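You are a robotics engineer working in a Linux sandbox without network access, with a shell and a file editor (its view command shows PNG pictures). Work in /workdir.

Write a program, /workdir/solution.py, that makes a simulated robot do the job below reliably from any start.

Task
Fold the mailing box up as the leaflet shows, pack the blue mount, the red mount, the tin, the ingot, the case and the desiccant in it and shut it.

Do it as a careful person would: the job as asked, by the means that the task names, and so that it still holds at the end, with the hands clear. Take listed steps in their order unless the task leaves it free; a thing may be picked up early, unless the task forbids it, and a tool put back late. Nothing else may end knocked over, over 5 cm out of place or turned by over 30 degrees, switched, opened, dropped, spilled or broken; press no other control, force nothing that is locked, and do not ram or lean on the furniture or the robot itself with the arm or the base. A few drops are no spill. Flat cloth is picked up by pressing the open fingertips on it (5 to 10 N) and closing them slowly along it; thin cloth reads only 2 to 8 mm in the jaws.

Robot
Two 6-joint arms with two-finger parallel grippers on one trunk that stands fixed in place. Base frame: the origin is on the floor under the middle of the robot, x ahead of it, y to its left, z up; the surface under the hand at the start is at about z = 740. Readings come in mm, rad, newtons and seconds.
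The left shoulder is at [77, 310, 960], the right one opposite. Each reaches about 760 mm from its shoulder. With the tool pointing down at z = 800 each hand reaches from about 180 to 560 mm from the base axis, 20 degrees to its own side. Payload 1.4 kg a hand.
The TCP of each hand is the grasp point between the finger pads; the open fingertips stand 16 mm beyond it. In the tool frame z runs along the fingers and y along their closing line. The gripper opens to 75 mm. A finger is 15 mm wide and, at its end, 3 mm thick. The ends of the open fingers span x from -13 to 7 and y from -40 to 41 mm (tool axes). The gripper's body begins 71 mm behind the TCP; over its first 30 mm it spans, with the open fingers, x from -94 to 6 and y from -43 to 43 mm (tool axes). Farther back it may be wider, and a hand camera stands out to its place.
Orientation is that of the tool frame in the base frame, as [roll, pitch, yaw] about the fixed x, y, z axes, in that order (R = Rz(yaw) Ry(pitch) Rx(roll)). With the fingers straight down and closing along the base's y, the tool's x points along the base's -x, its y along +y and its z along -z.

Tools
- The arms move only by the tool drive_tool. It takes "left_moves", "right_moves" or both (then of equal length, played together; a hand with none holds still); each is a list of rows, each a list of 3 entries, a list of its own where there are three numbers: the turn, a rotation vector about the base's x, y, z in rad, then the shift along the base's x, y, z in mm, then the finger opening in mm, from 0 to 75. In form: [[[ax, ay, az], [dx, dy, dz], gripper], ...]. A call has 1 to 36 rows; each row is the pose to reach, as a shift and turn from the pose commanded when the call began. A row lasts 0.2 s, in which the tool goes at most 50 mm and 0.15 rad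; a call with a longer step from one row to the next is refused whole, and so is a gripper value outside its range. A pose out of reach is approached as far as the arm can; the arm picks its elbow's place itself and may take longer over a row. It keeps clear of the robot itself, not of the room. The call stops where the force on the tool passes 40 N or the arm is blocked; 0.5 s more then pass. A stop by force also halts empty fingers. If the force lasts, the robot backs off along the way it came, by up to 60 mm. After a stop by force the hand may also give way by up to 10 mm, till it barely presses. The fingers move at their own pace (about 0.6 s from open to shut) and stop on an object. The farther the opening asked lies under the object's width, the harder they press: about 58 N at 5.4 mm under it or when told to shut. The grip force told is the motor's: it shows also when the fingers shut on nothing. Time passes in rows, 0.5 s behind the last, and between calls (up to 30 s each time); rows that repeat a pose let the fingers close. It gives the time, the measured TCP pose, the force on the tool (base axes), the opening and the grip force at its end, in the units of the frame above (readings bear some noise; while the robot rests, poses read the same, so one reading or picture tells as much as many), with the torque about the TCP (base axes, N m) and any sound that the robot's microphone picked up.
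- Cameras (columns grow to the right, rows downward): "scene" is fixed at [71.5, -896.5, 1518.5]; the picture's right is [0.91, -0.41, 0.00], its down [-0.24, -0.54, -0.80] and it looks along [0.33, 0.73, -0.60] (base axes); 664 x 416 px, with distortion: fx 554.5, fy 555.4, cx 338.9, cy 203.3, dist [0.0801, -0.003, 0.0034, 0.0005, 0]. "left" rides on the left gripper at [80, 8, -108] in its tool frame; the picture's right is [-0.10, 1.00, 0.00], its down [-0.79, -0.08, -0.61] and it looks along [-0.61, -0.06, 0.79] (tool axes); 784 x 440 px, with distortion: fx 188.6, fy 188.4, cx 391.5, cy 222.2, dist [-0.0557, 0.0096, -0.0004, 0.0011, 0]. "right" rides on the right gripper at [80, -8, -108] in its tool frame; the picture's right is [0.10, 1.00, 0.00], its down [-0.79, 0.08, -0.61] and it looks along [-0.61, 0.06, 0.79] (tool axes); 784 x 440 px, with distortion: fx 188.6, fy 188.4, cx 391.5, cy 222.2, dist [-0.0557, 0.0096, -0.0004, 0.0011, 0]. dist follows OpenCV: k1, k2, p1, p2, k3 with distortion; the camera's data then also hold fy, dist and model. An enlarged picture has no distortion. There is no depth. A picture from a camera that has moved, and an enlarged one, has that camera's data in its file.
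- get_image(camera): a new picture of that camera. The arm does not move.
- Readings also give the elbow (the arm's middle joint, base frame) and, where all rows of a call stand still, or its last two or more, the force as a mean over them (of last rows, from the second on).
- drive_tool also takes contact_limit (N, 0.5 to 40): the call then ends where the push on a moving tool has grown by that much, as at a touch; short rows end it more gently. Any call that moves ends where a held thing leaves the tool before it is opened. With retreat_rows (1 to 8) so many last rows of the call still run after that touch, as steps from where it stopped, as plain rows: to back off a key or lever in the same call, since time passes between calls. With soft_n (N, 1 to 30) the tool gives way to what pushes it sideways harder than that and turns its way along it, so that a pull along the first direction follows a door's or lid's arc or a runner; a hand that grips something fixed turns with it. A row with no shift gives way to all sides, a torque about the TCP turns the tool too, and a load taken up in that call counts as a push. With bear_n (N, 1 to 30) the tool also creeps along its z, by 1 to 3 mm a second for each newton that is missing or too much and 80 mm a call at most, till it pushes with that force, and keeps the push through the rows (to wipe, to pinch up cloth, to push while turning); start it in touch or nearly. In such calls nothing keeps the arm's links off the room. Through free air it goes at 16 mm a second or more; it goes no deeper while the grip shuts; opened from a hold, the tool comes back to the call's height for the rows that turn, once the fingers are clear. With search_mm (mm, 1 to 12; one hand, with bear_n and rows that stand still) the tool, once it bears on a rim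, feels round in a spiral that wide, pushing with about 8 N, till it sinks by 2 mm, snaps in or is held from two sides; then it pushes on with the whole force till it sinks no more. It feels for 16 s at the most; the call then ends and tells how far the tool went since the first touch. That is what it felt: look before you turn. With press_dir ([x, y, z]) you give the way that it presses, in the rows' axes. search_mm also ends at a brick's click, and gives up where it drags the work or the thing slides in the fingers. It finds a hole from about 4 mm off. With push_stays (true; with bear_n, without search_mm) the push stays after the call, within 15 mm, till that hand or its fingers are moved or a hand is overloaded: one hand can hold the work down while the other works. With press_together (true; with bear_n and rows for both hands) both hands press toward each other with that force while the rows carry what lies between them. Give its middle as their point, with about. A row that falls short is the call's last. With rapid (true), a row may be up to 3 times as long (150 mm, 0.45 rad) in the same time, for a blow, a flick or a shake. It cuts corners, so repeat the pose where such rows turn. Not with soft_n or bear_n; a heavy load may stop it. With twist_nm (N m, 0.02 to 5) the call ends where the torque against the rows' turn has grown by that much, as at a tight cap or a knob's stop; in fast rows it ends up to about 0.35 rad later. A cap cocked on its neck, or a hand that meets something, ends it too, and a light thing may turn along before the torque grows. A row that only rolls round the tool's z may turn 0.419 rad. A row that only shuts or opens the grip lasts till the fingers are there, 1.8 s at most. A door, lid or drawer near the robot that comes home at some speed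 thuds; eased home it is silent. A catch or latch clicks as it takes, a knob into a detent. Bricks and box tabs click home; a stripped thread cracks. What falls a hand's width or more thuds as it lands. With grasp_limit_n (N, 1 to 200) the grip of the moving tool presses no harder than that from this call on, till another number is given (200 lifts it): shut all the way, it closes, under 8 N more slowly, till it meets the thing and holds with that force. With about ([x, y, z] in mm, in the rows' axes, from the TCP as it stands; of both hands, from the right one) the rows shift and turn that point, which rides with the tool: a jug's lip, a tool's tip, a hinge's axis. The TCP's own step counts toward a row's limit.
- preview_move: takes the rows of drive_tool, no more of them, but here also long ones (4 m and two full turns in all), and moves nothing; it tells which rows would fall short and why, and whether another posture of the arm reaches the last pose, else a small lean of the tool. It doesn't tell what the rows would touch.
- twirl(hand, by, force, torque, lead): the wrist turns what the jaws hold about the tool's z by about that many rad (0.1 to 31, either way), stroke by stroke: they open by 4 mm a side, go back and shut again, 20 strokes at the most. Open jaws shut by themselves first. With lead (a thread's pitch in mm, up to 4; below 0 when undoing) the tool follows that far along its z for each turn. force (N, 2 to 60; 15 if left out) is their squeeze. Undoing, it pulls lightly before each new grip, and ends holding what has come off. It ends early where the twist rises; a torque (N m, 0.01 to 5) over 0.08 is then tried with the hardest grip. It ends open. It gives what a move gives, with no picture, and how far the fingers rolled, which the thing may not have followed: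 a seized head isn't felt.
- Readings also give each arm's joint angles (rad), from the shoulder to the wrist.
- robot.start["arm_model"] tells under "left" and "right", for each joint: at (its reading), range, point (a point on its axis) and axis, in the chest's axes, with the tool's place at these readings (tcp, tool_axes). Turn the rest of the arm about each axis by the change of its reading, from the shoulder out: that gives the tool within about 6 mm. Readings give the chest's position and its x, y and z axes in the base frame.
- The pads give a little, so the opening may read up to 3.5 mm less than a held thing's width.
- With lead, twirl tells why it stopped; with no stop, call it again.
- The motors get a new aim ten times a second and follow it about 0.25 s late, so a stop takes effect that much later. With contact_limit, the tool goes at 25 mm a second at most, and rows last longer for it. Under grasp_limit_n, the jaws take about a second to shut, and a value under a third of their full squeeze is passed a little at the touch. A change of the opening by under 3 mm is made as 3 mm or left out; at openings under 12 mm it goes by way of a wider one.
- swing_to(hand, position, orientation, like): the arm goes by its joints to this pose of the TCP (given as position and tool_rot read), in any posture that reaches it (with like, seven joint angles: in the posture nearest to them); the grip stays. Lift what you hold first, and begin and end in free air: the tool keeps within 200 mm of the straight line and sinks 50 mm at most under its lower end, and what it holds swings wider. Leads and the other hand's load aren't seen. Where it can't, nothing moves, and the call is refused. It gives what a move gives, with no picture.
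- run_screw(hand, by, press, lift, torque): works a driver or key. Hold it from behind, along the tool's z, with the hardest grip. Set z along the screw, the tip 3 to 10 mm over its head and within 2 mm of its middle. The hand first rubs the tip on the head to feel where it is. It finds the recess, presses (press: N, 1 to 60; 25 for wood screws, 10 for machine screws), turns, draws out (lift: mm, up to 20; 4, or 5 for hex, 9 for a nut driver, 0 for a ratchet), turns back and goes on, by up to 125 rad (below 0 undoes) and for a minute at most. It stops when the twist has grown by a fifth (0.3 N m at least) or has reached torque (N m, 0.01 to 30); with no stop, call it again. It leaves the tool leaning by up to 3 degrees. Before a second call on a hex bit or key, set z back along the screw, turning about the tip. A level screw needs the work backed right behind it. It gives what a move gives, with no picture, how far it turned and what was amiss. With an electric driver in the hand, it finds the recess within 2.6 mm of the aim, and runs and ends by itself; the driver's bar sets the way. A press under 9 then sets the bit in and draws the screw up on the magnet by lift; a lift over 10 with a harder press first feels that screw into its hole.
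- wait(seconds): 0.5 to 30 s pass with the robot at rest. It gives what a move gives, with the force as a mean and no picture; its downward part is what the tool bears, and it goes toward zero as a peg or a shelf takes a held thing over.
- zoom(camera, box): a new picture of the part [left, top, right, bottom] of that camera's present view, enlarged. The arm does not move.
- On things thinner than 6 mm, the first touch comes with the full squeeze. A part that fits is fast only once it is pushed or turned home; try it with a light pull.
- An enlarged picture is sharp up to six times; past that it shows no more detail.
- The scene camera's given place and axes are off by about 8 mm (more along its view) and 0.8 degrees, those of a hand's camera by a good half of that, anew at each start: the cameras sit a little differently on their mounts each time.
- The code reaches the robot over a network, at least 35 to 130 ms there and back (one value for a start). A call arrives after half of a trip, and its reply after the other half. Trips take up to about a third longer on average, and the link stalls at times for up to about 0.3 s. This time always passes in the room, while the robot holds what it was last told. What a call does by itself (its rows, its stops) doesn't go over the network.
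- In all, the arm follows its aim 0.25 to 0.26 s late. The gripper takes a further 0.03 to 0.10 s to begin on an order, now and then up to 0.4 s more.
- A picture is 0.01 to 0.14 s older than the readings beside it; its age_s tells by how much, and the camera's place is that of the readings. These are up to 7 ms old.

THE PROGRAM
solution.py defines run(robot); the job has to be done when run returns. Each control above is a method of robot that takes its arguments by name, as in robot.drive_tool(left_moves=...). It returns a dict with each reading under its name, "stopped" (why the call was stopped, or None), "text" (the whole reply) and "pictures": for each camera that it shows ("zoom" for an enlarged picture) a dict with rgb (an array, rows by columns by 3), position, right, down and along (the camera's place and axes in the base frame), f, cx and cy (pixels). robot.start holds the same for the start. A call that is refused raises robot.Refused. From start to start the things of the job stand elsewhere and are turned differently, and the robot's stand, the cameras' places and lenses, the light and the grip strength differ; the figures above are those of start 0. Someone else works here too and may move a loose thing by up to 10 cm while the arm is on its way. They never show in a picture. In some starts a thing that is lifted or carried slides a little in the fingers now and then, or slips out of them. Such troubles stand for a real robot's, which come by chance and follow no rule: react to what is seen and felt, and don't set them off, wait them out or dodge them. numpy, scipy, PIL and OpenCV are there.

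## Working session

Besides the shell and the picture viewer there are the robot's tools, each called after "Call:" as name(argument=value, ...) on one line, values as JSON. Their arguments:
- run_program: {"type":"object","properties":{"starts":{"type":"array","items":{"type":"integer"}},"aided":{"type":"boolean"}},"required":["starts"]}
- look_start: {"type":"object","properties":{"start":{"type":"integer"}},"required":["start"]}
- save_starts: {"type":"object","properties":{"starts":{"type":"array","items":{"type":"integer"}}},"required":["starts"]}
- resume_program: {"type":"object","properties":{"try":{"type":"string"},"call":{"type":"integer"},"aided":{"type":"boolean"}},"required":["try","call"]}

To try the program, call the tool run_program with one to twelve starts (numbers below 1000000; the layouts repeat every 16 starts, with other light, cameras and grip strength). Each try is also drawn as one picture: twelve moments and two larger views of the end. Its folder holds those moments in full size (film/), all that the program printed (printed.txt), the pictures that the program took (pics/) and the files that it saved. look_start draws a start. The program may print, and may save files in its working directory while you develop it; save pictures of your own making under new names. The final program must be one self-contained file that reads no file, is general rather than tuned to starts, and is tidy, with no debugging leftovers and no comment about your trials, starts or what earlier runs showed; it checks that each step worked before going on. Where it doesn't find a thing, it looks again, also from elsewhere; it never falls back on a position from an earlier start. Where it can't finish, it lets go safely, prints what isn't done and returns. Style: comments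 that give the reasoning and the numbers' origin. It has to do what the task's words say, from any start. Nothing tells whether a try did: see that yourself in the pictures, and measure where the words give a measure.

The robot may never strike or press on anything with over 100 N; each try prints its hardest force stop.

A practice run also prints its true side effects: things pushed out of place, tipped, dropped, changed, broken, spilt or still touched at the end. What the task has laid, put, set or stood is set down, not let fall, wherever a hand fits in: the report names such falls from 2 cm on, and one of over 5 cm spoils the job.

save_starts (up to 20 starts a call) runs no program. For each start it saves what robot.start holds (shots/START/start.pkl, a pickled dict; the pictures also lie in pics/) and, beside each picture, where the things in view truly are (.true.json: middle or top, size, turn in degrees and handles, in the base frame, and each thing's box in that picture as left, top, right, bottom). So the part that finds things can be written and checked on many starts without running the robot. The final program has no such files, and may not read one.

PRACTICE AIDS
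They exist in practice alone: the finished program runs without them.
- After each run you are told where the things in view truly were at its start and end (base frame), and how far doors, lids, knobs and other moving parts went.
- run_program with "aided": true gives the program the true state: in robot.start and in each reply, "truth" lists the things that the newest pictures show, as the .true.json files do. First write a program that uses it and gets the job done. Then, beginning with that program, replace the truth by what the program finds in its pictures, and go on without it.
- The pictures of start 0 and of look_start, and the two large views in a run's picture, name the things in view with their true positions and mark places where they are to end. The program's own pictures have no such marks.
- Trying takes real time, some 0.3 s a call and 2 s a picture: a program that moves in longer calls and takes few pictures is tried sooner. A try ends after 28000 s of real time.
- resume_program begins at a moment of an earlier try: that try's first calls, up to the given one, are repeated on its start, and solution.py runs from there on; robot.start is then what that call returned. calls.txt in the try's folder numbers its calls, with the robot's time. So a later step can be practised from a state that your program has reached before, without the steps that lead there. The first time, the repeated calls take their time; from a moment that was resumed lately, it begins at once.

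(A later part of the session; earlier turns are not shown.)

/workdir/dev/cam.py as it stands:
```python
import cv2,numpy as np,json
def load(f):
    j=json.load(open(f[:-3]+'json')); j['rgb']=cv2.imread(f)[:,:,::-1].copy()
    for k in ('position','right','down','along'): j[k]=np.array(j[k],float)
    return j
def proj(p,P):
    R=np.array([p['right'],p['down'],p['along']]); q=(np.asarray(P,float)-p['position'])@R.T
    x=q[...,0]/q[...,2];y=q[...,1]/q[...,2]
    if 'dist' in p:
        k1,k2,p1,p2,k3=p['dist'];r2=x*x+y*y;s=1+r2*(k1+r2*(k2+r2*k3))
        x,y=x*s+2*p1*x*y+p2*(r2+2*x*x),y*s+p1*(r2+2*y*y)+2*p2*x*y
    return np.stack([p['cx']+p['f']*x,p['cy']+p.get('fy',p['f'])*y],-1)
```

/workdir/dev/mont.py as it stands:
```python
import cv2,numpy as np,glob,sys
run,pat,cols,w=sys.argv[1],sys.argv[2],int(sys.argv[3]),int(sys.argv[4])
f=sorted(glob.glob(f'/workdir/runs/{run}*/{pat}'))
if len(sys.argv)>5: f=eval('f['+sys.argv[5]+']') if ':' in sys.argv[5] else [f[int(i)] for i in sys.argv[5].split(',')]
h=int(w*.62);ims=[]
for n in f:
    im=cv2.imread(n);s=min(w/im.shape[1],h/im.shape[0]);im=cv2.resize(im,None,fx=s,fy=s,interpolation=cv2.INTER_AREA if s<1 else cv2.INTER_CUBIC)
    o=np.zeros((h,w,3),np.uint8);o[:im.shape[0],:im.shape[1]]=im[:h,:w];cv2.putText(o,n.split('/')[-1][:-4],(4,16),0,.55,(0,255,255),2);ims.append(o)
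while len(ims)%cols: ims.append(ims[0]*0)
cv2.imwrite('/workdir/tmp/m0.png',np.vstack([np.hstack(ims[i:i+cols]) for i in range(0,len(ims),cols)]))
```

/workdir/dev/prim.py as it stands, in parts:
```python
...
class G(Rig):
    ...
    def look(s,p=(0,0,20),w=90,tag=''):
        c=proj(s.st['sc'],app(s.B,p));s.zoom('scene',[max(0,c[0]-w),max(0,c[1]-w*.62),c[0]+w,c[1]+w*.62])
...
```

Call:
resume_program(try="047_start7", call=225, aided=true)

```text
start 7: the program ran to its end; ended at 552 s after 80 calls; force stops 0; side effects: rt box lid is still touched; picture: runs/049_start7/film.png
truly, at the start (base frame, mm): mailing box middle [468.0, 92.0, 741.0], turned -3.0 degrees; blue mount middle [373.0, -186.0, 749.0], turned -61.0 degrees; mailing box inside top [468.0, 94.0, 743.0], turned -3.0 degrees; red mount middle [502.0, -272.0, 749.0], turned -158.0 degrees; tin middle [481.0, -377.0, 750.0], turned 49.0 degrees; ingot middle [696.0, -197.0, 748.0], turned -62.0 degrees; case middle [607.0, -236.0, 749.0], turned 175.0 degrees; desiccant middle [401.0, -302.0, 751.0], turned 25.0 degrees; mailing box left front ear middle [342.0, -14.0, 741.0], turned to -0.0 degrees (shut 90.0, open 0.0); mailing box left side middle [348.0, 99.0, 741.0], turned to 0.0 degrees (shut 90.0, open 0.0); mailing box left back ear middle [354.0, 209.0, 741.0], turned to 0.0 degrees (shut 90.0, open 0.0); mailing box front wall middle [463.0, -18.0, 741.0], turned to -0.0 degrees (shut 90.0, open 0.0); mailing box wall top middle [461.0, -45.0, 741.0], turned to -0.0 degrees (shut 90.0, open 0.0); mailing box inner wall middle [460.0, -72.0, 741.0], turned to 0.0 degrees (shut 90.0, open 0.0); mailing box back wall middle [474.0, 203.0, 741.0], turned to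 -0.0 degrees (shut 90.0, open 0.0); mailing box left lid wing middle [369.0, 317.0, 741.0], turned to 0.0 degrees (shut 90.0, open 0.0)
truly, at the end (base frame, mm): mailing box middle [399.0, 132.0, 743.0], turned 3.0 degrees; blue mount middle [373.0, -186.0, 749.0], turned -61.0 degrees; mailing box inside top [398.0, 134.0, 744.0], turned 3.0 degrees; red mount middle [502.0, -272.0, 749.0], turned -158.0 degrees; tin middle [481.0, -377.0, 750.0], turned 49.0 degrees; ingot middle [696.0, -197.0, 748.0], turned -62.0 degrees; case middle [607.0, -236.0, 749.0], turned 175.0 degrees; desiccant middle [401.0, -302.0, 751.0], turned 25.0 degrees; mailing box right lid wing middle [480.0, 336.0, 815.0], turned to 89.2 degrees (shut 90.0, open 0.0); mailing box lid middle [388.0, 336.0, 797.0], turned to -1.7 degrees (shut 90.0, open 0.0); mailing box lid flap middle [383.0, 428.0, 839.0], turned to 0.4 degrees (shut 90.0, open 0.0); mailing box right back ear middle [464.0, 222.0, 766.0], turned to 84.1 degrees (shut 90.0, open 0.0); mailing box back wall middle [393.0, 240.0, 752.0], turned to 27.2 degrees (shut 90.0, open 0.0); mailing box left lid wing middle [277.0, 333.0, 798.0], turned to 0.4 degrees (shut 90.0, open 0.0); mailing box left back ear middle [324.0, 216.0, 766.0], turned to 82.0 degrees (shut 90.0, open 0.0); mailing box right side middle [495.0, 138.0, 767.0], turned to 89.4 degrees (shut 90.0, open 0.0)
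truly, parts that move: mailing box left front ear turns from 90 (shut) to 0 (open) degrees: -0 at the start, -0 to 89.6 on the way, 89.6 at the end; mailing box left side turns from 90 (shut) to 0 (open) degrees: 0 at the start, 0 to 88.7 on the way, 88.7 at the end; mailing box left back ear turns from 90 (shut) to 0 (open) degrees: 0 at the start, -7.1 to 142.4 on the way, 82 at the end; mailing box front wall turns from 90 (shut) to 0 (open) degrees: -0 at the start, -0 to 89.5 on the way, 89.5 at the end; mailing box wall top turns from 90 (shut) to 0 (open) degrees: -0 at the start, -0 to 80.5 on the way, 80.5 at the end; mailing box inner wall turns from 90 (shut) to 0 (open) degrees: 0 at the start, 0 to 98.5 on the way, 98.5 at the end; mailing box back wall turns from 90 (shut) to 0 (open) degrees: -0 at the start, -0.1 to 82.9 on the way, 27.2 at the end; mailing box left lid wing turns from 90 (shut) to 0 (open) degrees: 0 at the start, 0 to 0.4 on the way, 0.4 at the end
```

```bash
cd /workdir; sed -i "s/for k,v in now.items() if abs(v)>1.5}/for k,v in now.items() if abs(v-old.get(k,0))>1}/; s/        now={n:s.now\[t\]/        old=dict(s.st['ang']);now={n:s.now[t]/" dev/prim.py; grep -v '] go' runs/049_start7/log.txt | sed -E "s/'(near|far) (side|front ear)': [0-9.]+,? ?//g; s/'(front wall|wall top|inner wall)': [0-9.]+,? ?//g" | cut -c1-290; python3 dev/mont.py 049 'pics/*zoom.png' 5 380 -15:
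```

```text
[229]     tip right [  0.6 -95.2  19.7] o 70.6 grip 0.1
[231]     tip left [-97.6 126.3  33.1] o 36.0 grip 0.1
[232]     tip left [-98.9 126.4  32.5] o 2.0 grip 53.8
[233]     pinched {} [402, 138, 744] 0.0
[236]     turned {'near back ear': 142.4, } [395, 134, 745] -3.0
[240]     released {'near back ear': 83.1, 'far back ear': -9.8, } [394, 134, 741] -3.0
[242]     tip left [ 98.9 123.6  32.6] o 36.0 grip 0.1
[243]     tip left [ 98.6 124.6  31.2] o 2.0 grip 54.2
[244]     pinched {} [395, 134, 747] -3.0
[247]     turned {'near back ear': 83.0, 'far back ear': 146.0, } [397, 133, 746] -2.0
[251]     released {'near back ear': 83.0, 'far back ear': 85.4, } [397, 133, 742] -2.0
[256]     tip left [96.6 45.7 27.3] o 2.0 grip 54.1
[258]     tip left [ 95.6 108.   47.2] o 2.0 grip 53.6
[259]     tilted {'near back ear': 89.0, 'far back ear': 89.1, 'back wall': 82.9} [400, 209, 828] -2.0
[263]     released {'near back ear': 83.4, 'far back ear': 84.6, 'back wall': 33.8} [399, 134, 741] 0.0
[267]     tip left [ 64.3 226.2   4.2] o 73.8 grip 0.0 [139.2 225.2  -0.2]
[268]     tip left [ 75.9 226.9   2.3] o 61.7 grip 6.5 [137.5 226.1  -0.1]
[269]     tip left [ 75.9 226.9   2.3] o 61.7 grip 6.7 [137.5 226.1  -0.1]
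[270]     tip left [ 72.8 224.4   2.3] o 0.0 grip 20.4 [ 72.8 224.4   2.3]
[271]     30 {'near back ear': 82.4, 'far back ear': 84.5, 'back wall': 27.7, 'far wing': 2.7} [406, 145, 782] -1.0
[274]     released {'near back ear': 82.3, 'far back ear': 84.4, 'back wall': 27.3, 'far wing': 2.7} [396, 136, 760] 1.0
[277]     tip left [ 64.6 228.5   4.2] o 74.1 grip 0.0 [139.5 227.4  -0.1]
[278]     tip left [ 77.9 228.4   2.4] o 59.7 grip 11.3 [137.5 227.5   0.1]
[279]     tip left [ 78.  228.4   2.4] o 59.5 grip 10.3 [137.4 227.5   0.1]
[280]     tip left [ 75.  228.    2.7] o 0.0 grip 0.1 [ 75.  228.    2.7]
[281]     30 {'near back ear': 82.1, 'far back ear': 84.4, 'back wall': 27.4, 'far wing': 8.8} [402, 145, 781] 0.0
[284]     released {'near back ear': 82.1, 'far back ear': 84.3, 'back wall': 27.1, 'far wing': 8.8} [393, 136, 761] 2.0
[287]     tip left [ 63.8 228.6   4.1] o 74.1 grip 0.0 [138.7 228.   -0.1]
[288]     tip left [ 79.8 228.6   2.5] o 57.3 grip 13.9 [137.  228.3   0.4]
[289]     tip left [ 79.8 228.6   2.5] o 57.3 grip 13.6 [137.  228.3   0.4]
[290]     tip left [ 72.2 227.8   1.5] o 50.2 grip 6.7 [115.9 227.9  26.2]
[291]     30 {'near back ear': 82.0, 'far back ear': 84.3, 'back wall': 26.5, 'far wing': 53.9} [395, 144, 780] 1.0
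[294]     released {'near back ear': 82.0, 'far back ear': 84.3, 'back wall': 26.0, 'lid': -1.7, 'far wing': 25.8} [393, 134, 755] 2.0
[296]     tip left [109.  226.6   4.5] o 53.0 grip 0.3
[297]     tip left [ 99.9 225.   28.3] o 2.7 grip 14.0
[298]     pinched {'near back ear': 81.9, 'far back ear': 84.2, 'back wall': 27.0, 'far wing': 87.8} [402, 140, 781] 2.0
[300]     tip left [ 70.6 226.   15.1] o 2.6 grip 12.6
[301]     leaned {'near back ear': 81.9, 'far back ear': 84.1, 'back wall': 27.4, 'far wing': 151.5} [397, 141, 781] 2.0
[305]     released {'near back ear': 82.0, 'far back ear': 84.1, 'back wall': 27.2, 'lid': -1.7, 'far wing': 89.2} [399, 132, 743] 3.0
```

View /workdir/tmp/m0.png

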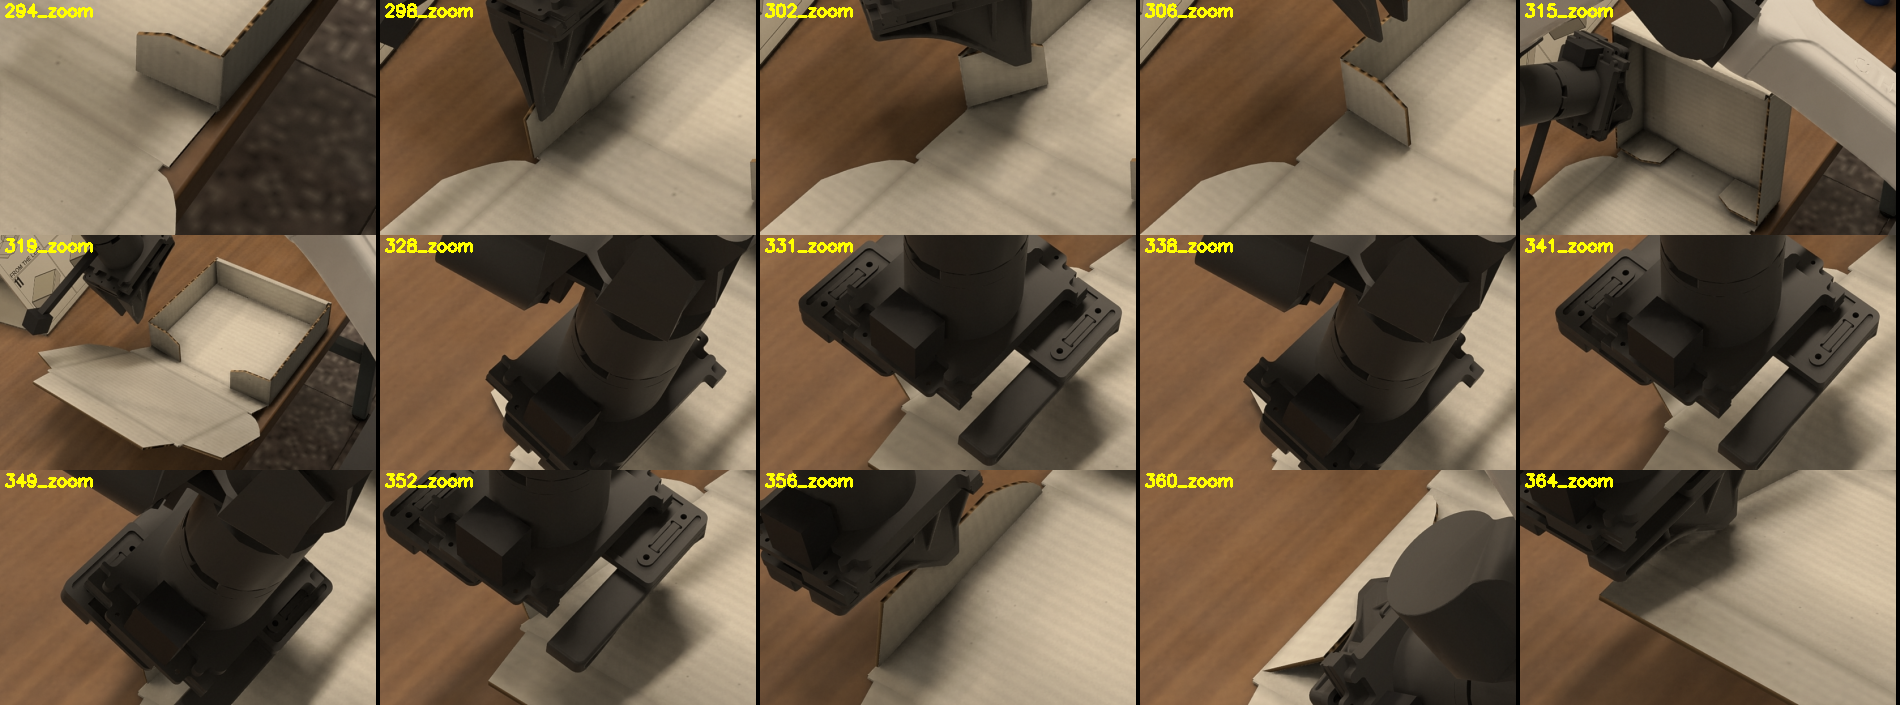

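```bash
cd /workdir; ls; ls dev tmp | head -100; wc -l dev/*.py; cat solution.py; ls runs | tail -5
```

```text
dev
pics
runs
shots
solution.py
start0
tmp
dev:
__pycache__
box.py
c7.py
cam.py
exp.py
flat.py
kin.py
mont.py
plan.py
prim.py
rig.py
steps.py

tmp:
cal.py
cal2.py
cal7.pkl
cal7_left.pkl
cal7_right.pkl
carve.py
coll.py
coll2.py
coll3.py
geo.py
leaf.py
leaflet.png
m0.png
m1.png
reach.py
rect.py
s1.py
s2.py
s3.py
s4.py
s5.py
s6.py
s7.py
s8.py
stiff.py
top.py
top2.py
   28 dev/box.py
   35 dev/c7.py
   12 dev/cam.py
   12 dev/exp.py
   35 dev/flat.py
   35 dev/kin.py
   10 dev/mont.py
   60 dev/plan.py
  105 dev/prim.py
   67 dev/rig.py
   73 dev/steps.py
  472 total
import sys, traceback
sys.path.insert(0,'/workdir/dev')
def run(robot):
    import exp
    exp.run(robot)
045_start7
046_start7
047_start7
048_start7
049_start7
```

```bash
cd /workdir; cat dev/prim.py
```

```text
from rig import *
from box import *
from c7 import true,KP,jac,ori
from cam import proj
rad=np.radians
def app(M,P): return np.asarray(P,float)@M[:3,:3].T+M[:3,3]
TIP=np.array([-1,0,16.])
def put(R,p,pt=TIP): return T(R,p)@T(p=-np.asarray(pt,float))
class G(Rig):
    def __init__(s,robot,frm=None):
        super().__init__(robot,frm)
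        if not frm:
            s.st['sc']={k:v for k,v in robot.start['pictures']['scene'].items() if k!='rgb'};s.st['ang']={};s.setB()
    @property
    def B(s): return s.st['B']
    def setB(s):
        t=s.truth['mailing box'];s.st['B']=T(rod([0,0,1],rad(t['yaw'])),[*t['centre'][:2],740])@T(p=[0,-86.6*(1-np.sqrt(1-min(1,max(0,t['centre'][2]-741.5)/86.6)**2)),0]);s.keep()
    def real(s,h): return true(s,h,s.at(h),s.q(h))
    def aim(s,h,Gw,F=None,pt=TIP,q=None):
        k=s.kin[h];M=Gw;q=s.q(h) if q is None else q
        for _ in range(3):
            q,e=k.ik(M,q);M=M@inv(true(s,h,M,q))@Gw
        if e>1: s.say('UNREACH',h,app(inv(s.B)@Gw,TIP),round(e),np.degrees(q))
        if F is not None: M=k.fk(q+jac(k,q,pt).T@F/KP)@inv(k.fk(q))@M
        return M
    def mv(s,h,P,F=None,pt=TIP,o=None,**kw):
        """P: pose(s) in the box frame, F in the box frame"""
        P=P if isinstance(P,list) else [P]
        Fs=F if isinstance(F,list) and np.ndim(F)==2 else [F]*len(P)
        W=[s.aim(h,s.B@p,None if f is None else s.B[:3,:3]@np.asarray(f,float),pt) for p,f in zip(P,Fs)]
        return s.go(**{h:W,'g'+h[0]:o},**kw)
    def inbox(s,h): return inv(s.B)@s.real(h)
    def rep(s,h,pt=TIP,*a): s.say('    tip',h,app(s.inbox(h),pt),'o',s.r[h+'_opening'],'grip',s.r[h+'_grip_force'],*a)
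    def wait(s,t): return s.call('wait',seconds=t)
    def look(s,p=(0,0,20),w=90,tag=''):
        c=proj(s.st['sc'],app(s.B,p));s.zoom('scene',[max(0,c[0]-w),max(0,c[1]-w*.62),c[0]+w,c[1]+w*.62])
        old=dict(s.st['ang']);now={n:s.now[t]['now'] for n,t in TRUE.items() if t in s.now};s.st['ang'].update(now);s.keep()
        b=s.truth['mailing box'];s.say('   ',tag,{k:v for k,v in now.items() if abs(v-old.get(k,0))>1},[int(c) for c in b['centre']],b['yaw'])
def edge(name):
    _,p,e,_=PAN[name];e=np.array([*e,0.]);return np.array([*p,0.]),e,np.abs(np.cross(e,Z))
def leanR(name,phi,flip): return (frame(name,{name:90+phi})@pinch(name,0,0,0,flip))[:3,:3]
def fork(g,h,name,flip,along,top,P=24,sq=10,lean=4,L=48.5,gap=5,th=0,hold=10):
    """one cycle; th: the angle the panel has now"""
    p,e,t=edge(name);R0=leanR(name,-lean,flip);sg=np.sign(R0[:,1]@e)
    inner=lambda o:TIP+[0,-sg*o/2,0]
    piv=p+t*along+e*(L*np.cos(rad(th))+gap-75)+[0,0,3];o=75
    g.mv(h,put(R0,piv+[0,0,25+L*np.sin(rad(th))],inner(o)),o=o)
    g.mv(h,put(R0,piv,inner(o)),F=[0,0,-2],pt=inner(o),mm=12)
    g.mv(h,put(R0,piv,inner(o)),F=[0,0,-P],pt=inner(o),mm=10,rad=.03);g.rep(h,inner(o),app(g.inbox(h),inner(-o)))
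    w=99
    for k in range(5):
        w0=w;r=g.go(**{h:g.cmd[h],'g'+h[0]:0},hold=8 if k==0 else 0,grasp_limit_n=sq);w=r[h+'_opening'];g.rep(h,inner(w),app(g.inbox(h),inner(-w)))
        if w0-w<1: break
    piv=piv+e*(75-w)/2
    r=g.mv(h,[put(leanR(name,f,flip),piv,inner(w)) for f in np.linspace(-lean,top,5)[1:]],F=[0,0,-P],pt=inner(w),hold=hold,rad=.08);w=r[h+'_opening'];g.rep(h,inner(w),app(g.inbox(h),inner(-w)))
    g.look(p+e*24,60,f'{top}')
    g.mv(h,put(leanR(name,top,flip),piv,inner(w)),F=[0,0,-3],pt=inner(w),o=75,hold=2,grasp_limit_n=200)
    g.mv(h,put(leanR(name,top/2,flip),piv+[0,0,50],inner(w)));g.look(p+e*24,60,'released');g.setB()
def vpinch(g,h,name,flip,along,th,L=48.5):
    p,e,t=edge(name);R=leanR(name,0,flip);c=L*np.cos(rad(th));o=c+16;at=lambda u,z:put(R,p+t*along+e*u+[0,0,z])
    g.mv(h,at(c/2,L*np.sin(rad(th))+20),o=o)
    g.mv(h,at(c/2,3),F=[0,0,-2],mm=12);g.rep(h)
    s0=L*np.sin(rad(th))-1.5
    ws=[c,c*.75,c*.5,c*.3];ths=[np.arctan2(s0,w) for w in ws]
    W=[at(L*np.cos(a)-w/2,L*np.sin(a)+1.5-s0-1) for a,w in zip(ths,ws)];zz=W[-1][2,3]
    last=at(8,L*np.sin(ths[-1])+1.5-s0+2)
    g.mv(h,W+[last,last,last],o=[o]+ws+[0,0],hold=3);g.rep(h);g.look(p,60,'pinched')
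def Bof(x,y,yaw=0): return T(rod([0,0,1],rad(yaw)),[x,y,740])
def carry(g,h,P,B):
    """P: the pinch in the box frame"""
    B0=g.B;g.go(**{h:[g.aim(h,lerp(B0,B,t)@P) for t in (.25,.5,.75,1)]},mm=15,rad=.06);g.st['B']=B;g.keep()
def lean(g,h,name,flip,along,top,wait=6,before=None,after=None):
    p,e,t=edge(name);r=app(g.inbox(h),TIP)[2]-1.5
    at=lambda a,r=r:frame(name,{name:a})@pinch(name,along,r,0,flip)
    if before is not None: carry(g,h,at(90),before)
    g.mv(h,[at(a) for a in np.linspace(90,top,5)],F=[0,0,-2],rad=.08);g.wait(wait);g.rep(h);g.look(p,60,'leaned')
    rest=(top-13)/1.5
    g.mv(h,[at(a) for a in np.linspace(top,rest,5)[1:]],F=[0,0,-1],rad=.1)
    if after is not None: carry(g,h,at(rest),after)
    g.mv(h,at(rest),o=25,hold=1);g.mv(h,at(rest,75));g.look(p,60,'released');g.setB()
def hold(g,h,u,v,R,P=8,o=0,up=70,z=3):
    g.mv(h,put(R,[u,v,z+up]),o=o);g.mv(h,put(R,[u,v,z+12]));g.mv(h,put(R,[u,v,z]),F=[0,0,-2],mm=8);g.mv(h,put(R,[u,v,z]),F=[0,0,-P],mm=10);g.rep(h)
    g.st['hold']=(h,u,v,R,z);g.keep()
def unhold(g,up=70):
    h,u,v,R,z=g.st['hold'];g.mv(h,put(R,[u,v,z]),F=[0,0,-1]);g.mv(h,put(R,[u,v,z+up]))
def ear(g,h,sd,m,top,a0=20,wait=5):
    n=f'{sd} {m} ear';su=1 if sd=='far' else -1;flip=1 if m=='front' else -1
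    s=min(86,g.st['ang'][sd+' side']+5)
    at=lambda a,dz=0:T(p=[0,0,dz])@frame(n,{sd+' side':s,n:a})@pinch(n,su*5,42,su*90,flip)
    pre=T(p=(at(0)-at(a0))[:3,3]*.7)
    g.mv(h,pre@at(a0,70),o=36);g.mv(h,pre@at(a0),mm=20);g.rep(h)
    g.mv(h,at(a0),o=0,hold=3);g.rep(h);g.look(edge(n)[0]*[.8,1,0],60,'pinched')
    g.mv(h,[at(a) for a in np.linspace(a0,top,9)[1:]],rad=.14);g.wait(wait);g.look(edge(n)[0]*[.8,1,0],60,'turned')
    rest=(top-13)/1.5
    g.mv(h,[at(a) for a in np.linspace(top,rest,4)[1:]],rad=.14)
    g.mv(h,at(rest),o=20,hold=1);g.mv(h,at(rest,70));g.look(edge(n)[0]*[.8,1,0],60,'released');g.setB()
def tiltT(sv,a):
    R=rod([1,0,0],rad(-sv*a));p=np.array([0,sv*86.6,1.5]);return T(R,p-R@p)
def grab(g,h,n,along,out,slant,flip,o=30,a=None):
    a=min(90,g.st['ang'][n]+4) if a is None else a
    at=lambda d=0:frame(n,{n:a})@pinch(n,along,out+d,slant,flip)
    g.mv(h,at(60),o=o);g.mv(h,at(),mm=20);g.mv(h,at(),o=0,hold=3);g.rep(h);return at
def tilt(g,h,at,sv,top,wait=4,back=0):
    g.mv(h,[tiltT(sv,a)@at() for a in np.linspace(0,top,7)],F=[0,0,-2],rad=.08);g.wait(wait);g.rep(h);g.look((0,sv*60,60),110,'tilted')
    g.mv(h,[tiltT(sv,a)@at() for a in np.linspace(top,back,5)[1:]],rad=.1)
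```

```bash
cd /workdir; cat dev/steps.py; cat dev/exp.py
```

```text
from prim import *
def park(g,h):
    s=1 if h=='left' else -1
    M=g.real(h);up=M.copy();up[2,3]=max(M[2,3],900)
    g.go(**{h:[g.aim(h,up),T(ori(180),[330,s*330,950])]})
def relean(g,n,along,out,slant,flip,top,before=None,after=None,wait=6,h='left'):
    p=edge(n)[0];a0=min(90,g.st['ang'][n]+4);grab(g,h,n,along,out,slant,flip)
    at=lambda a,d=0:frame(n,{n:a})@pinch(n,along,out+d,slant,flip)
    if before is not None: carry(g,h,at(a0),before)
    g.mv(h,[at(a) for a in np.linspace(a0,top,5)],F=[0,0,-2],rad=.08);g.wait(wait);g.rep(h);g.look(p,60,'leaned')
    rest=(top-13)/1.5
    g.mv(h,[at(a) for a in np.linspace(top,rest,5)[1:]],F=[0,0,-1],rad=.1)
    if after is not None: carry(g,h,at(rest),after)
    g.mv(h,at(rest),o=25,hold=1);g.mv(h,at(rest,60));g.look(p,60,'released');g.setB()
def front_ears(g):
    for sd,u,R in (('near',60,ori(180,45,-85)),('far',-60,ori(155,45,-100))):
        hold(g,'right',u,-165,R);ear(g,'left',sd,'front',147);unhold(g)
def front_tilt(g):
    h='left';at=grab(g,h,'near side',-35,22,32,1);carry(g,h,at(),Bof(400,170));tilt(g,h,at,-1,55);carry(g,h,at(),Bof(400,135))
    g.mv(h,at(),o=25,hold=1);g.mv(h,at(60));g.look((0,-60,20),110,'released');g.setB()
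def prefold(g,h='right',flip=1,sl=-14):
    at=lambda w,f,d=0:frame('inner wall',{'front wall':w,'inner wall':f})@pinch('inner wall',0,18+d,sl,flip)
    L=lambda tag:g.look((0,-110,30),70,tag)
    if at(24,20)[0,0]>0: flip=-flip
    g.mv(h,at(24,20,70),o=32);g.mv(h,at(24,20),mm=20);g.mv(h,at(24,20),o=0,hold=3);g.rep(h)
    g.mv(h,[at(w,f) for w,f in ((12,40),(3,60),(0,85),(0,108))],F=[[0,0,-2],[0,0,-4],[0,0,-5],[0,0,-5]],rad=.1);g.wait(4);L('folded')
    g.mv(h,[at(25,70),at(50,52)],rad=.1);g.wait(3);L('raised')
    g.mv(h,at(26,60));g.mv(h,at(26,60),o=24,hold=1);g.mv(h,at(26,60,50));L('released')
def rollover(g,h='right'):
    L=lambda tag:g.look((0,-90,40),70,tag)
    S=rod([0,1,0],rad(-8));trail=lambda o:TIP+[0,-o/2,0]
    def P(v,z,l,o): return put(S@ori(180,l,-90),[0,v,z],trail(o))
    g.mv(h,T(p=[0,-70,40])@g.inbox(h),o=42);g.mv(h,[P(-215,70,48,42),P(-205,12,48,42)])
    W=((-160,15,48,42,1,0),(-120,27,48,42,1.5,0),(-93,36,45,42,1.5,-1),(-91,36,25,42,0,-2))
    g.mv(h,[P(*w[:4]) for w in W],F=[[0,*w[4:]] for w in W],mm=8,rad=.05);L('over')
def front_roll(g,h='right'):
    L=lambda tag:g.look((0,-90,50),70,tag)
    S=rod([0,1,0],rad(-8));lead=lambda o:TIP+[0,o/2,0]
    def P(v,z,l,o): return put(S@ori(180,l,-90),[0,v,z],lead(o))
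    g.mv(h,[P(-215,90,30,4),P(-205,25,30,4)],o=4)
    W=((-160,28,30,4,1,0),(-135,50,25,20,2,0),(-105,68,15,36,3,0),(-92,73,8,36,3,0))
    g.mv(h,[P(*w[:4]) for w in W],F=[[0,*w[4:]] for w in W],o=[w[3] for w in W],pt=lead(36),mm=10,rad=.05);g.rep(h,lead(36));L('up')
    for ph,F,r in ((15,6,26),(30,7,27),(50,7,28),(70,7,30),(90,7,33)):
        c,s=np.cos(rad(ph)),np.sin(rad(ph));o=36
        g.mv(h,P(-86.6+r*s-4*c,49.6+r*c+1.5*s,5,o),F=[0,F*c,-F*s],pt=lead(o),mm=6,hold=2);g.rep(h,lead(o));L((ph,F))
    for v,z,o,fv,fz in ((-55,50,38,-2.5,-7),(-54,45,38,-2,-11),(-55,38,35,-1,-14),(-58,28,31,0,-14),(-62,18,27,0,-10)):
        g.mv(h,P(v,z,0,o),F=[0,fv,fz],pt=lead(o),o=[o],mm=6,rad=.05,hold=2);g.rep(h,lead(o),app(g.inbox(h),lead(-o)));L((v,z,o))
        if app(g.inbox(h),lead(o))[2]<15: break
    g.mv(h,put(S@ori(180),[0,-83,6]),o=[8],F=[0,0,-6],mm=3,hold=3);g.rep(h);L('shut')
    g.go(gr=25,hold=3);g.mv(h,put(S@ori(180),[0,-83,80]))
    unhold(g,120);R=ori(270,8,-130)
    g.mv(h,put(R,[0,-83,80]),o=50);g.mv(h,put(R,[0,-82,60]))
    for F in (3,10,20): g.mv(h,put(R,[0,-82,52]),F=[0,0,-F],mm=8,hold=2)
    g.mv(h,put(R,[0,-82,52]),F=[0,0,-2]);g.mv(h,put(R,[0,-82,90]));L('off')
FW=put(rod([0,1,0],rad(-8))@ori(180),[0,-83.3,22])
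def grip_front(g,h='right'):
    g.mv(h,T(p=[0,0,60])@FW,o=35);g.mv(h,FW,mm=20);g.mv(h,FW,o=0,hold=3);g.mv(h,FW,F=[0,0,-5]);g.rep(h)
def free_front(g,h='right'):
    g.mv(h,FW);g.mv(h,FW,o=35,hold=2);g.mv(h,T(p=[0,0,60])@FW)
def stopper(g,h='right'):
    R=ori(270,45,-95);g.mv(h,put(R,[0,-125,70]),o=70);g.mv(h,put(R,[0,-115,18]));g.mv(h,put(R,[0,-94.5,18]),mm=8);g.rep(h)
def unstop(g,h='right'):
    R=ori(270,45,-95);g.mv(h,[put(R,[0,-120,25]),put(ori(230,20,-90),[-20,-300,140])])
def back_tilt(g,h='left'):
    g.mv(h,put(ori(150),[50,50,130]));at=grab(g,h,'far side',45,24,-24,-1);tilt(g,h,at,1,84,back=47)
    g.mv(h,tiltT(1,47)@at(),o=25,hold=1);g.mv(h,tiltT(1,47)@at(60));g.look((0,100,60),130,'released');g.setB()
def raise_flat(g,n,flip,along,L,h='left'):
    for k in range(4):
        th=g.st['ang'].get(n,0)
        if th>=22: break
        fork(g,h,n,flip,along,30,L=L,th=max(th,0))
    vpinch(g,h,n,flip,along,g.st['ang'][n],L)
def Lof(x,y,yaw=0): return Bof(x,y,yaw)@T(p=[0,-215,0])
from steps import *
def run(robot):
    g=G(robot,('047',225))
    try: main(g)
    except Short: pass
    finally: g.end()
def main(g):
    g.setB();g.mv('left',put(ori(180),[-50,150,130]));stopper(g)
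    for sd in ('near','far'): ear(g,'left',sd,'back',147,a0=0)
    unstop(g);back_tilt(g)
    g.mv('left',put(ori(180),[60,220,130]))
    raise_flat(g,'far wing',1,10,40.5);lean(g,'left','far wing',1,10,152)
```

```bash
cd /workdir; cat dev/box.py dev/rig.py dev/c7.py dev/kin.py
```

```text
from kin import *
Z=np.array([0,0,1.])
def _m(P,su=1,sv=1): return [(su*u,sv*v) for u,v in P]
def _sym(P): return P+_m(P,-1)[::-1]
PAN={'base':(None,None,None,_sym([(96.5,-86.6),(96.5,86.6)]))}
for n,su in (('near',-1),('far',1)):
    PAN[n+' side']=('base',(su*96.5,0),(su,0),_m([(96.5,-83.3),(145,-83.3),(145,83.3),(96.5,83.3)],su))
    for m,sv in (('front',-1),('back',1)):
        PAN[f'{n} {m} ear']=(n+' side',(su*121,sv*83.3),(0,sv),_m([(99.5,83.3),(143,83.3),(143,119),(134,140),(99.5,140)],su,sv))
PAN['front wall']=('base',(0,-86.6),(0,-1),_sym([(97.5,-86.6),(97.5,-134.7)]))
PAN['wall top']=('front wall',(0,-134.7),(0,-1),_sym([(93,-134.7),(93,-141.3)]))
PAN['inner wall']=('wall top',(0,-141.3),(0,-1),_sym([(93,-141.3),(90.5,-184),(70,-184),(69,-187),(37,-187),(36,-184)]))
PAN['back wall']=('base',(0,86.6),(0,1),_sym([(97.5,86.6),(97.5,134.3)]))
PAN['lid']=('back wall',(0,134.3),(0,1),_sym([(92.5,134.3),(92.5,297.6)]))
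for n,su in (('near',-1),('far',1)):
    PAN[n+' wing']=('lid',(su*92.5,215),(su,0),_m([(92.5,139),(95,139),(104.5,146),(121,164),(133,184),(133,275),(92.5,290)],su))
PAN['flap']=('lid',(0,297.6),(0,1),_sym([(87.5,297.6),(76,337)]))
TRUE={n:n.replace('near','left').replace('far','right').replace('wing','lid wing').replace('flap','lid flap') for n in PAN if n!='base'}
def frame(name,ang):
    par,p,e,_=PAN[name]
    if par is None: return np.eye(4)
    R=rod(np.cross([*e,0],Z),np.radians(ang.get(name,0)));p=np.array([*p,1.5])
    return frame(par,ang)@T(R,p-R@p)
def pinch(name,along,out,slant,flip):
    """tool pose (flat coordinates) with the tip `out` from the hinge, `along` it; slant about the panel's normal"""
    _,p,e,_=PAN[name];e=np.array([*e,0.]);t=np.abs(np.cross(e,Z))
    d=-(e*np.cos(np.radians(slant))+t*np.sin(np.radians(slant)))
    return T(tool(d,flip*np.cross(Z,d)),np.array([*p,1.5])+t*along+e*out)@T(p=[1,0,-16])
import numpy as np, pickle, os, glob
from kin import *
np.set_printoptions(precision=1,suppress=True,linewidth=200)
H=('left','right')
def pose(r,h): return T(Rot.from_euler('xyz',r[h+'_tool_rot']).as_matrix(),r[h+'_position'])
def lerp(A,B,t): return T(rv(t*tov(B[:3,:3]@A[:3,:3].T))@A[:3,:3],A[:3,3]+t*(B[:3,3]-A[:3,3]))
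def nrows(A,B,mm,rad): return max(1,int(np.ceil(max(np.linalg.norm(B[:3,3]-A[:3,3])/mm,np.linalg.norm(tov(B[:3,:3]@A[:3,:3].T))/rad))))
class Short(Exception): pass
class Rig:
    strict=True
    def __init__(s,robot,frm=None):
        s.robot=robot;s.r=robot.start;s.n=0;s.log=open('log.txt','w');s.hist=[];s.st={};s.states={}
        if frm:
            d=pickle.load(open(glob.glob(f'/workdir/runs/{frm[0]}*/states.pkl')[0],'rb'))
            s.n=frm[1];s.cmd,s.grip,s.kin,s.r,s.st=pickle.loads(d[s.n]);s.states={k:v for k,v in d.items() if k<=s.n}
        else:
            s.cmd={h:pose(s.r,h) for h in H};s.grip={h:75. for h in H}
            s.kin={h:Kin(s.r['arm_model'][h]) for h in H}
        s.truth={t['name'].replace('mailing box ',''):t for t in robot.start.get('truth',[])}
    def say(s,*a): print(f'[{s.n}]',*a,file=s.log,flush=True)
    def call(s,name,**k):
        r=getattr(s.robot,name)(**k);s.n+=1
        if 'left_position' in r: s.r={a:b for a,b in r.items() if a!='pictures'}
        s.now={t['name'].replace('mailing box ',''):t for t in r.get('truth',[])};s.truth.update(s.now)
        s.hist.append((s.n,name,k,{a:b for a,b in r.items() if a!='pictures'},{h:s.cmd[h].copy() for h in H},s.r))
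        s.keep()
        return r
    def keep(s): s.states[s.n]=pickle.dumps((s.cmd,s.grip,s.kin,s.r,s.st))
    def end(s):
        s.keep();pickle.dump(s.states,open('states.pkl','wb'));pickle.dump(s.hist,open('hist.pkl','wb'))
    def at(s,h): return pose(s.r,h)
    def q(s,h): return np.array(s.r[h+'_joint angles'])[J]
    def go(s,left=None,right=None,gl=None,gr=None,mm=40,rad=.13,hold=0,**kw):
        """left/right: pose or list of way poses (played together)"""
        W={h:(w if isinstance(w,list) else [w]) for h,w in zip(H,(left,right)) if w is not None}
        O={h:[s.grip[h]] for h in H};ops={h:[] for h in H};co=dict(s.grip)
        for h,g in zip(H,(gl,gr)):
            if g is not None:
                O[h]=list(g) if np.ndim(g) else [g];W.setdefault(h,[s.cmd[h]])
                if not np.ndim(g): co[h]=g
        m=max(map(len,W.values()));rows={h:[] for h in W};cur={h:s.cmd[h] for h in W}
        for i in range(m):
            nx={h:W[h][min(i,len(W[h])-1)] for h in W};n=max(nrows(cur[h],nx[h],mm,rad) for h in W)
            for h in W: rows[h]+=[lerp(cur[h],nx[h],(j+1)/n) for j in range(n)]
            for h in W:
                no=O[h][min(i,len(O[h])-1)];ops[h]+=[co[h]+(no-co[h])*(j+1)/n for j in range(n)];co[h]=no
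            cur=nx
        for h in W: rows[h]+=[cur[h]]*hold;ops[h]+=[co[h]]*hold;s.grip[h]=co[h]
        N=len(next(iter(rows.values())))
        for i in range(0,N,36):
            k={h+'_moves':[[tov(P[:3,:3]@s.cmd[h][:3,:3].T).tolist(),(P[:3,3]-s.cmd[h][:3,3]).tolist(),float(np.clip(o,0,75))] for P,o in zip(rows[h][i:i+36],ops[h][i:i+36])] for h in W}
            for h in W: s.cmd[h]=rows[h][i:i+36][-1]
            r=s.call('drive_tool',**k,**kw)
            if r['stopped'] or 'bear_n' in kw or 'soft_n' in kw:
                for h in W: s.cmd[h]=s.at(h)
                s.keep()
            if 'hand out of reach' in r['text']:
                for h in W: s.cmd[h]=s.at(h)
                s.keep();s.say('SHORT',r['text'][r['text'].find('hand out of')-6:][:250])
                if s.strict: raise Short()
            extra=[l for l in r['text'].split('\n') if not any(l.startswith(p) for p in ('t:','left_','right_','chest','left joints','right joints'))]
            s.say('go',*[f"{h[0]} at{s.at(h)[:3,3]} err{s.at(h)[:3,3]-s.cmd[h][:3,3]} {np.degrees(tov(s.at(h)[:3,:3]@s.cmd[h][:3,:3].T))} F{r[h+'_contact_force']} o{r[h+'_opening']}" for h in W],r['stopped'] or '',*[e[:160].replace('hand out of reach, approached as far as the arm can','SHORT') for e in extra])
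            if r['stopped']: break
        return r
    def zoom(s,cam,box): return s.call('zoom',camera=cam,box=[int(b) for b in box])['pictures']['zoom']
    def pic(s,cam): return s.call('get_image',camera=cam)['pictures'][cam]
    def angles(s): return {n:t['now'] for n,t in s.now.items() if 'now' in t}
from rig import *
X={h:pickle.load(open(f'/workdir/tmp/cal7_{h}.pkl','rb')) for h in H}
B=T(rod([0,0,1],np.radians(-3.05)),[468.3,92.3,740])
TIP=T(p=[-1,0,16])
def true(g,h,M,q=None):
    k=g.kin[h];x=X[h]
    if q is None: q,e=k.ik(M,g.q(h))
    M0,P,A=k.fk(q,True)
    ms=[(1.5,(P[1]+P[2])/2,2),(1.0,(P[2]+P[3])/2,3),(.4,P[4],4),(.9,(M@[-44,0,-100,1])[:3],6)]
    tau=np.array([sum(m*9.81e-3*np.cross(c-P[i],[0,0,-1])@A[i] for m,c,n in ms if i<n) for i in range(6)])
    dq=np.radians(x[:6])+np.radians(np.r_[0,x[12:16],0])*tau
    return T(rv(np.radians(x[16:19])),x[19:22])@k.fk(q+dq)@inv(M0)@M
KP=np.array([80,80,80,10,10,10.])
def jac(k,q,pt):
    M,P,A=k.fk(q,True);return np.cross(A,(M@np.r_[pt,1])[:3]-P).T/1000
def cmd(g,h,p,R,pt=(-1,0,16),F=None):
    G=B@T(R,p)@T(p=-np.array(pt,float));M=G
    for _ in range(3): M=M@inv(true(g,h,M))@G
    q,e=g.kin[h].ik(M,g.q(h))
    if e>1: g.say('UNREACH',h,p,e,q)
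    if F is not None:
        k=g.kin[h];M=k.fk(q+jac(k,q,pt).T@(B[:3,:3]@F)/KP)@inv(k.fk(q))@M
    return M
def force(g,h,pt=(-1,0,16)):
    k=g.kin[h];Jv=jac(k,g.q(h),pt);d=((g.cmd[h]-g.at(h))@np.r_[pt,1])[:3]/1000
    return B[:3,:3].T@np.linalg.solve(Jv@np.diag(1/KP)@Jv.T,d)
def rep(g,h,pt=(-1,0,16)): g.say('    tip',tip(g,h,pt),'F',force(g,h,pt))
def tip(g,h,pt=(-1,0,16),B=B): return (inv(B)@true(g,h,g.at(h),g.q(h))@np.r_[pt,1])[:3]
def ori(az,lean=0,lean_az=0):
    """tool x points to azimuth az; the hand's body leans by lean toward lean_az (box frame, degrees)"""
    a=np.radians(az);l=np.radians(lean_az)
    return rod([-np.sin(l),np.cos(l),0],np.radians(lean))@tool([0,0,-1],[np.cos(a),np.sin(a),0])
def look(g,p,w=90):
    from cam import proj
    c=proj(g.st['sc'],(B@np.r_[p,1])[:3]);g.zoom('scene',[max(0,c[0]-w),max(0,c[1]-w*.62),c[0]+w,c[1]+w*.62]);g.say('   ',{k:v for k,v in g.angles().items() if abs(v)>.5},g.truth['mailing box']['centre'],g.truth['mailing box']['yaw'])
import numpy as np
from scipy.spatial.transform import Rotation as Rot
def rv(v): return Rot.from_rotvec(v).as_matrix()
def tov(R): return Rot.from_matrix(R).as_rotvec()
def unit(v): v=np.asarray(v,float); return v/np.linalg.norm(v)
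def rod(a,t):
    K=np.array([[0,-a[2],a[1]],[a[2],0,-a[0]],[-a[1],a[0],0]]); return np.eye(3)+np.sin(t)*K+(1-np.cos(t))*K@K
def T(R=np.eye(3),p=(0,0,0)):
    M=np.eye(4);M[:3,:3]=R;M[:3,3]=p;return M
def inv(M): return T(M[:3,:3].T,-M[:3,:3].T@M[:3,3])
J=[0,1,3,4,5,6]
class Kin:
    def __init__(s,m,chest=(0,0,960)):
        s.q0=np.array(m['at'])[J];s.lim=np.array(m['range'])[J]
        s.p=np.array(m['point'])[J]+chest;s.a=np.array([unit(m['axis'][j]) for j in J])
        s.T0=T(Rot.from_matrix(np.array(m['tool_axes']).T).as_matrix(),np.array(m['tcp'])+chest)
    def fk(s,q,full=False):
        M=np.eye(4);P=[];A=[]
        for i in range(6):
            P.append(M[:3,:3]@s.p[i]+M[:3,3]);A.append(M[:3,:3]@s.a[i])
            R=rod(s.a[i],q[i]-s.q0[i]);M=M@T(R,s.p[i]-R@s.p[i])
        M=M@s.T0
        return (M,np.array(P),np.array(A)) if full else M
    def ik(s,G,q=None,n=40):
        q=(s.q0 if q is None else q).copy()
        for _ in range(n):
            M,P,A=s.fk(q,True)
            e=np.r_[G[:3,3]-M[:3,3],200*tov(G[:3,:3]@M[:3,:3].T)]
            if np.linalg.norm(e)<.1: break
            Jm=np.vstack([np.cross(A,M[:3,3]-P).T,200*A.T])
            d=np.linalg.solve(Jm.T@Jm+100*np.eye(6),Jm.T@e);d*=min(1,.4/np.abs(d).max())
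            q=np.clip(q+d,s.lim[:,0],s.lim[:,1])
        return q,np.linalg.norm(e)
def tool(z,x):
    z=unit(z);x=np.asarray(x,float);x=unit(x-z*(x@z));return np.column_stack([x,np.cross(z,x),z])
```

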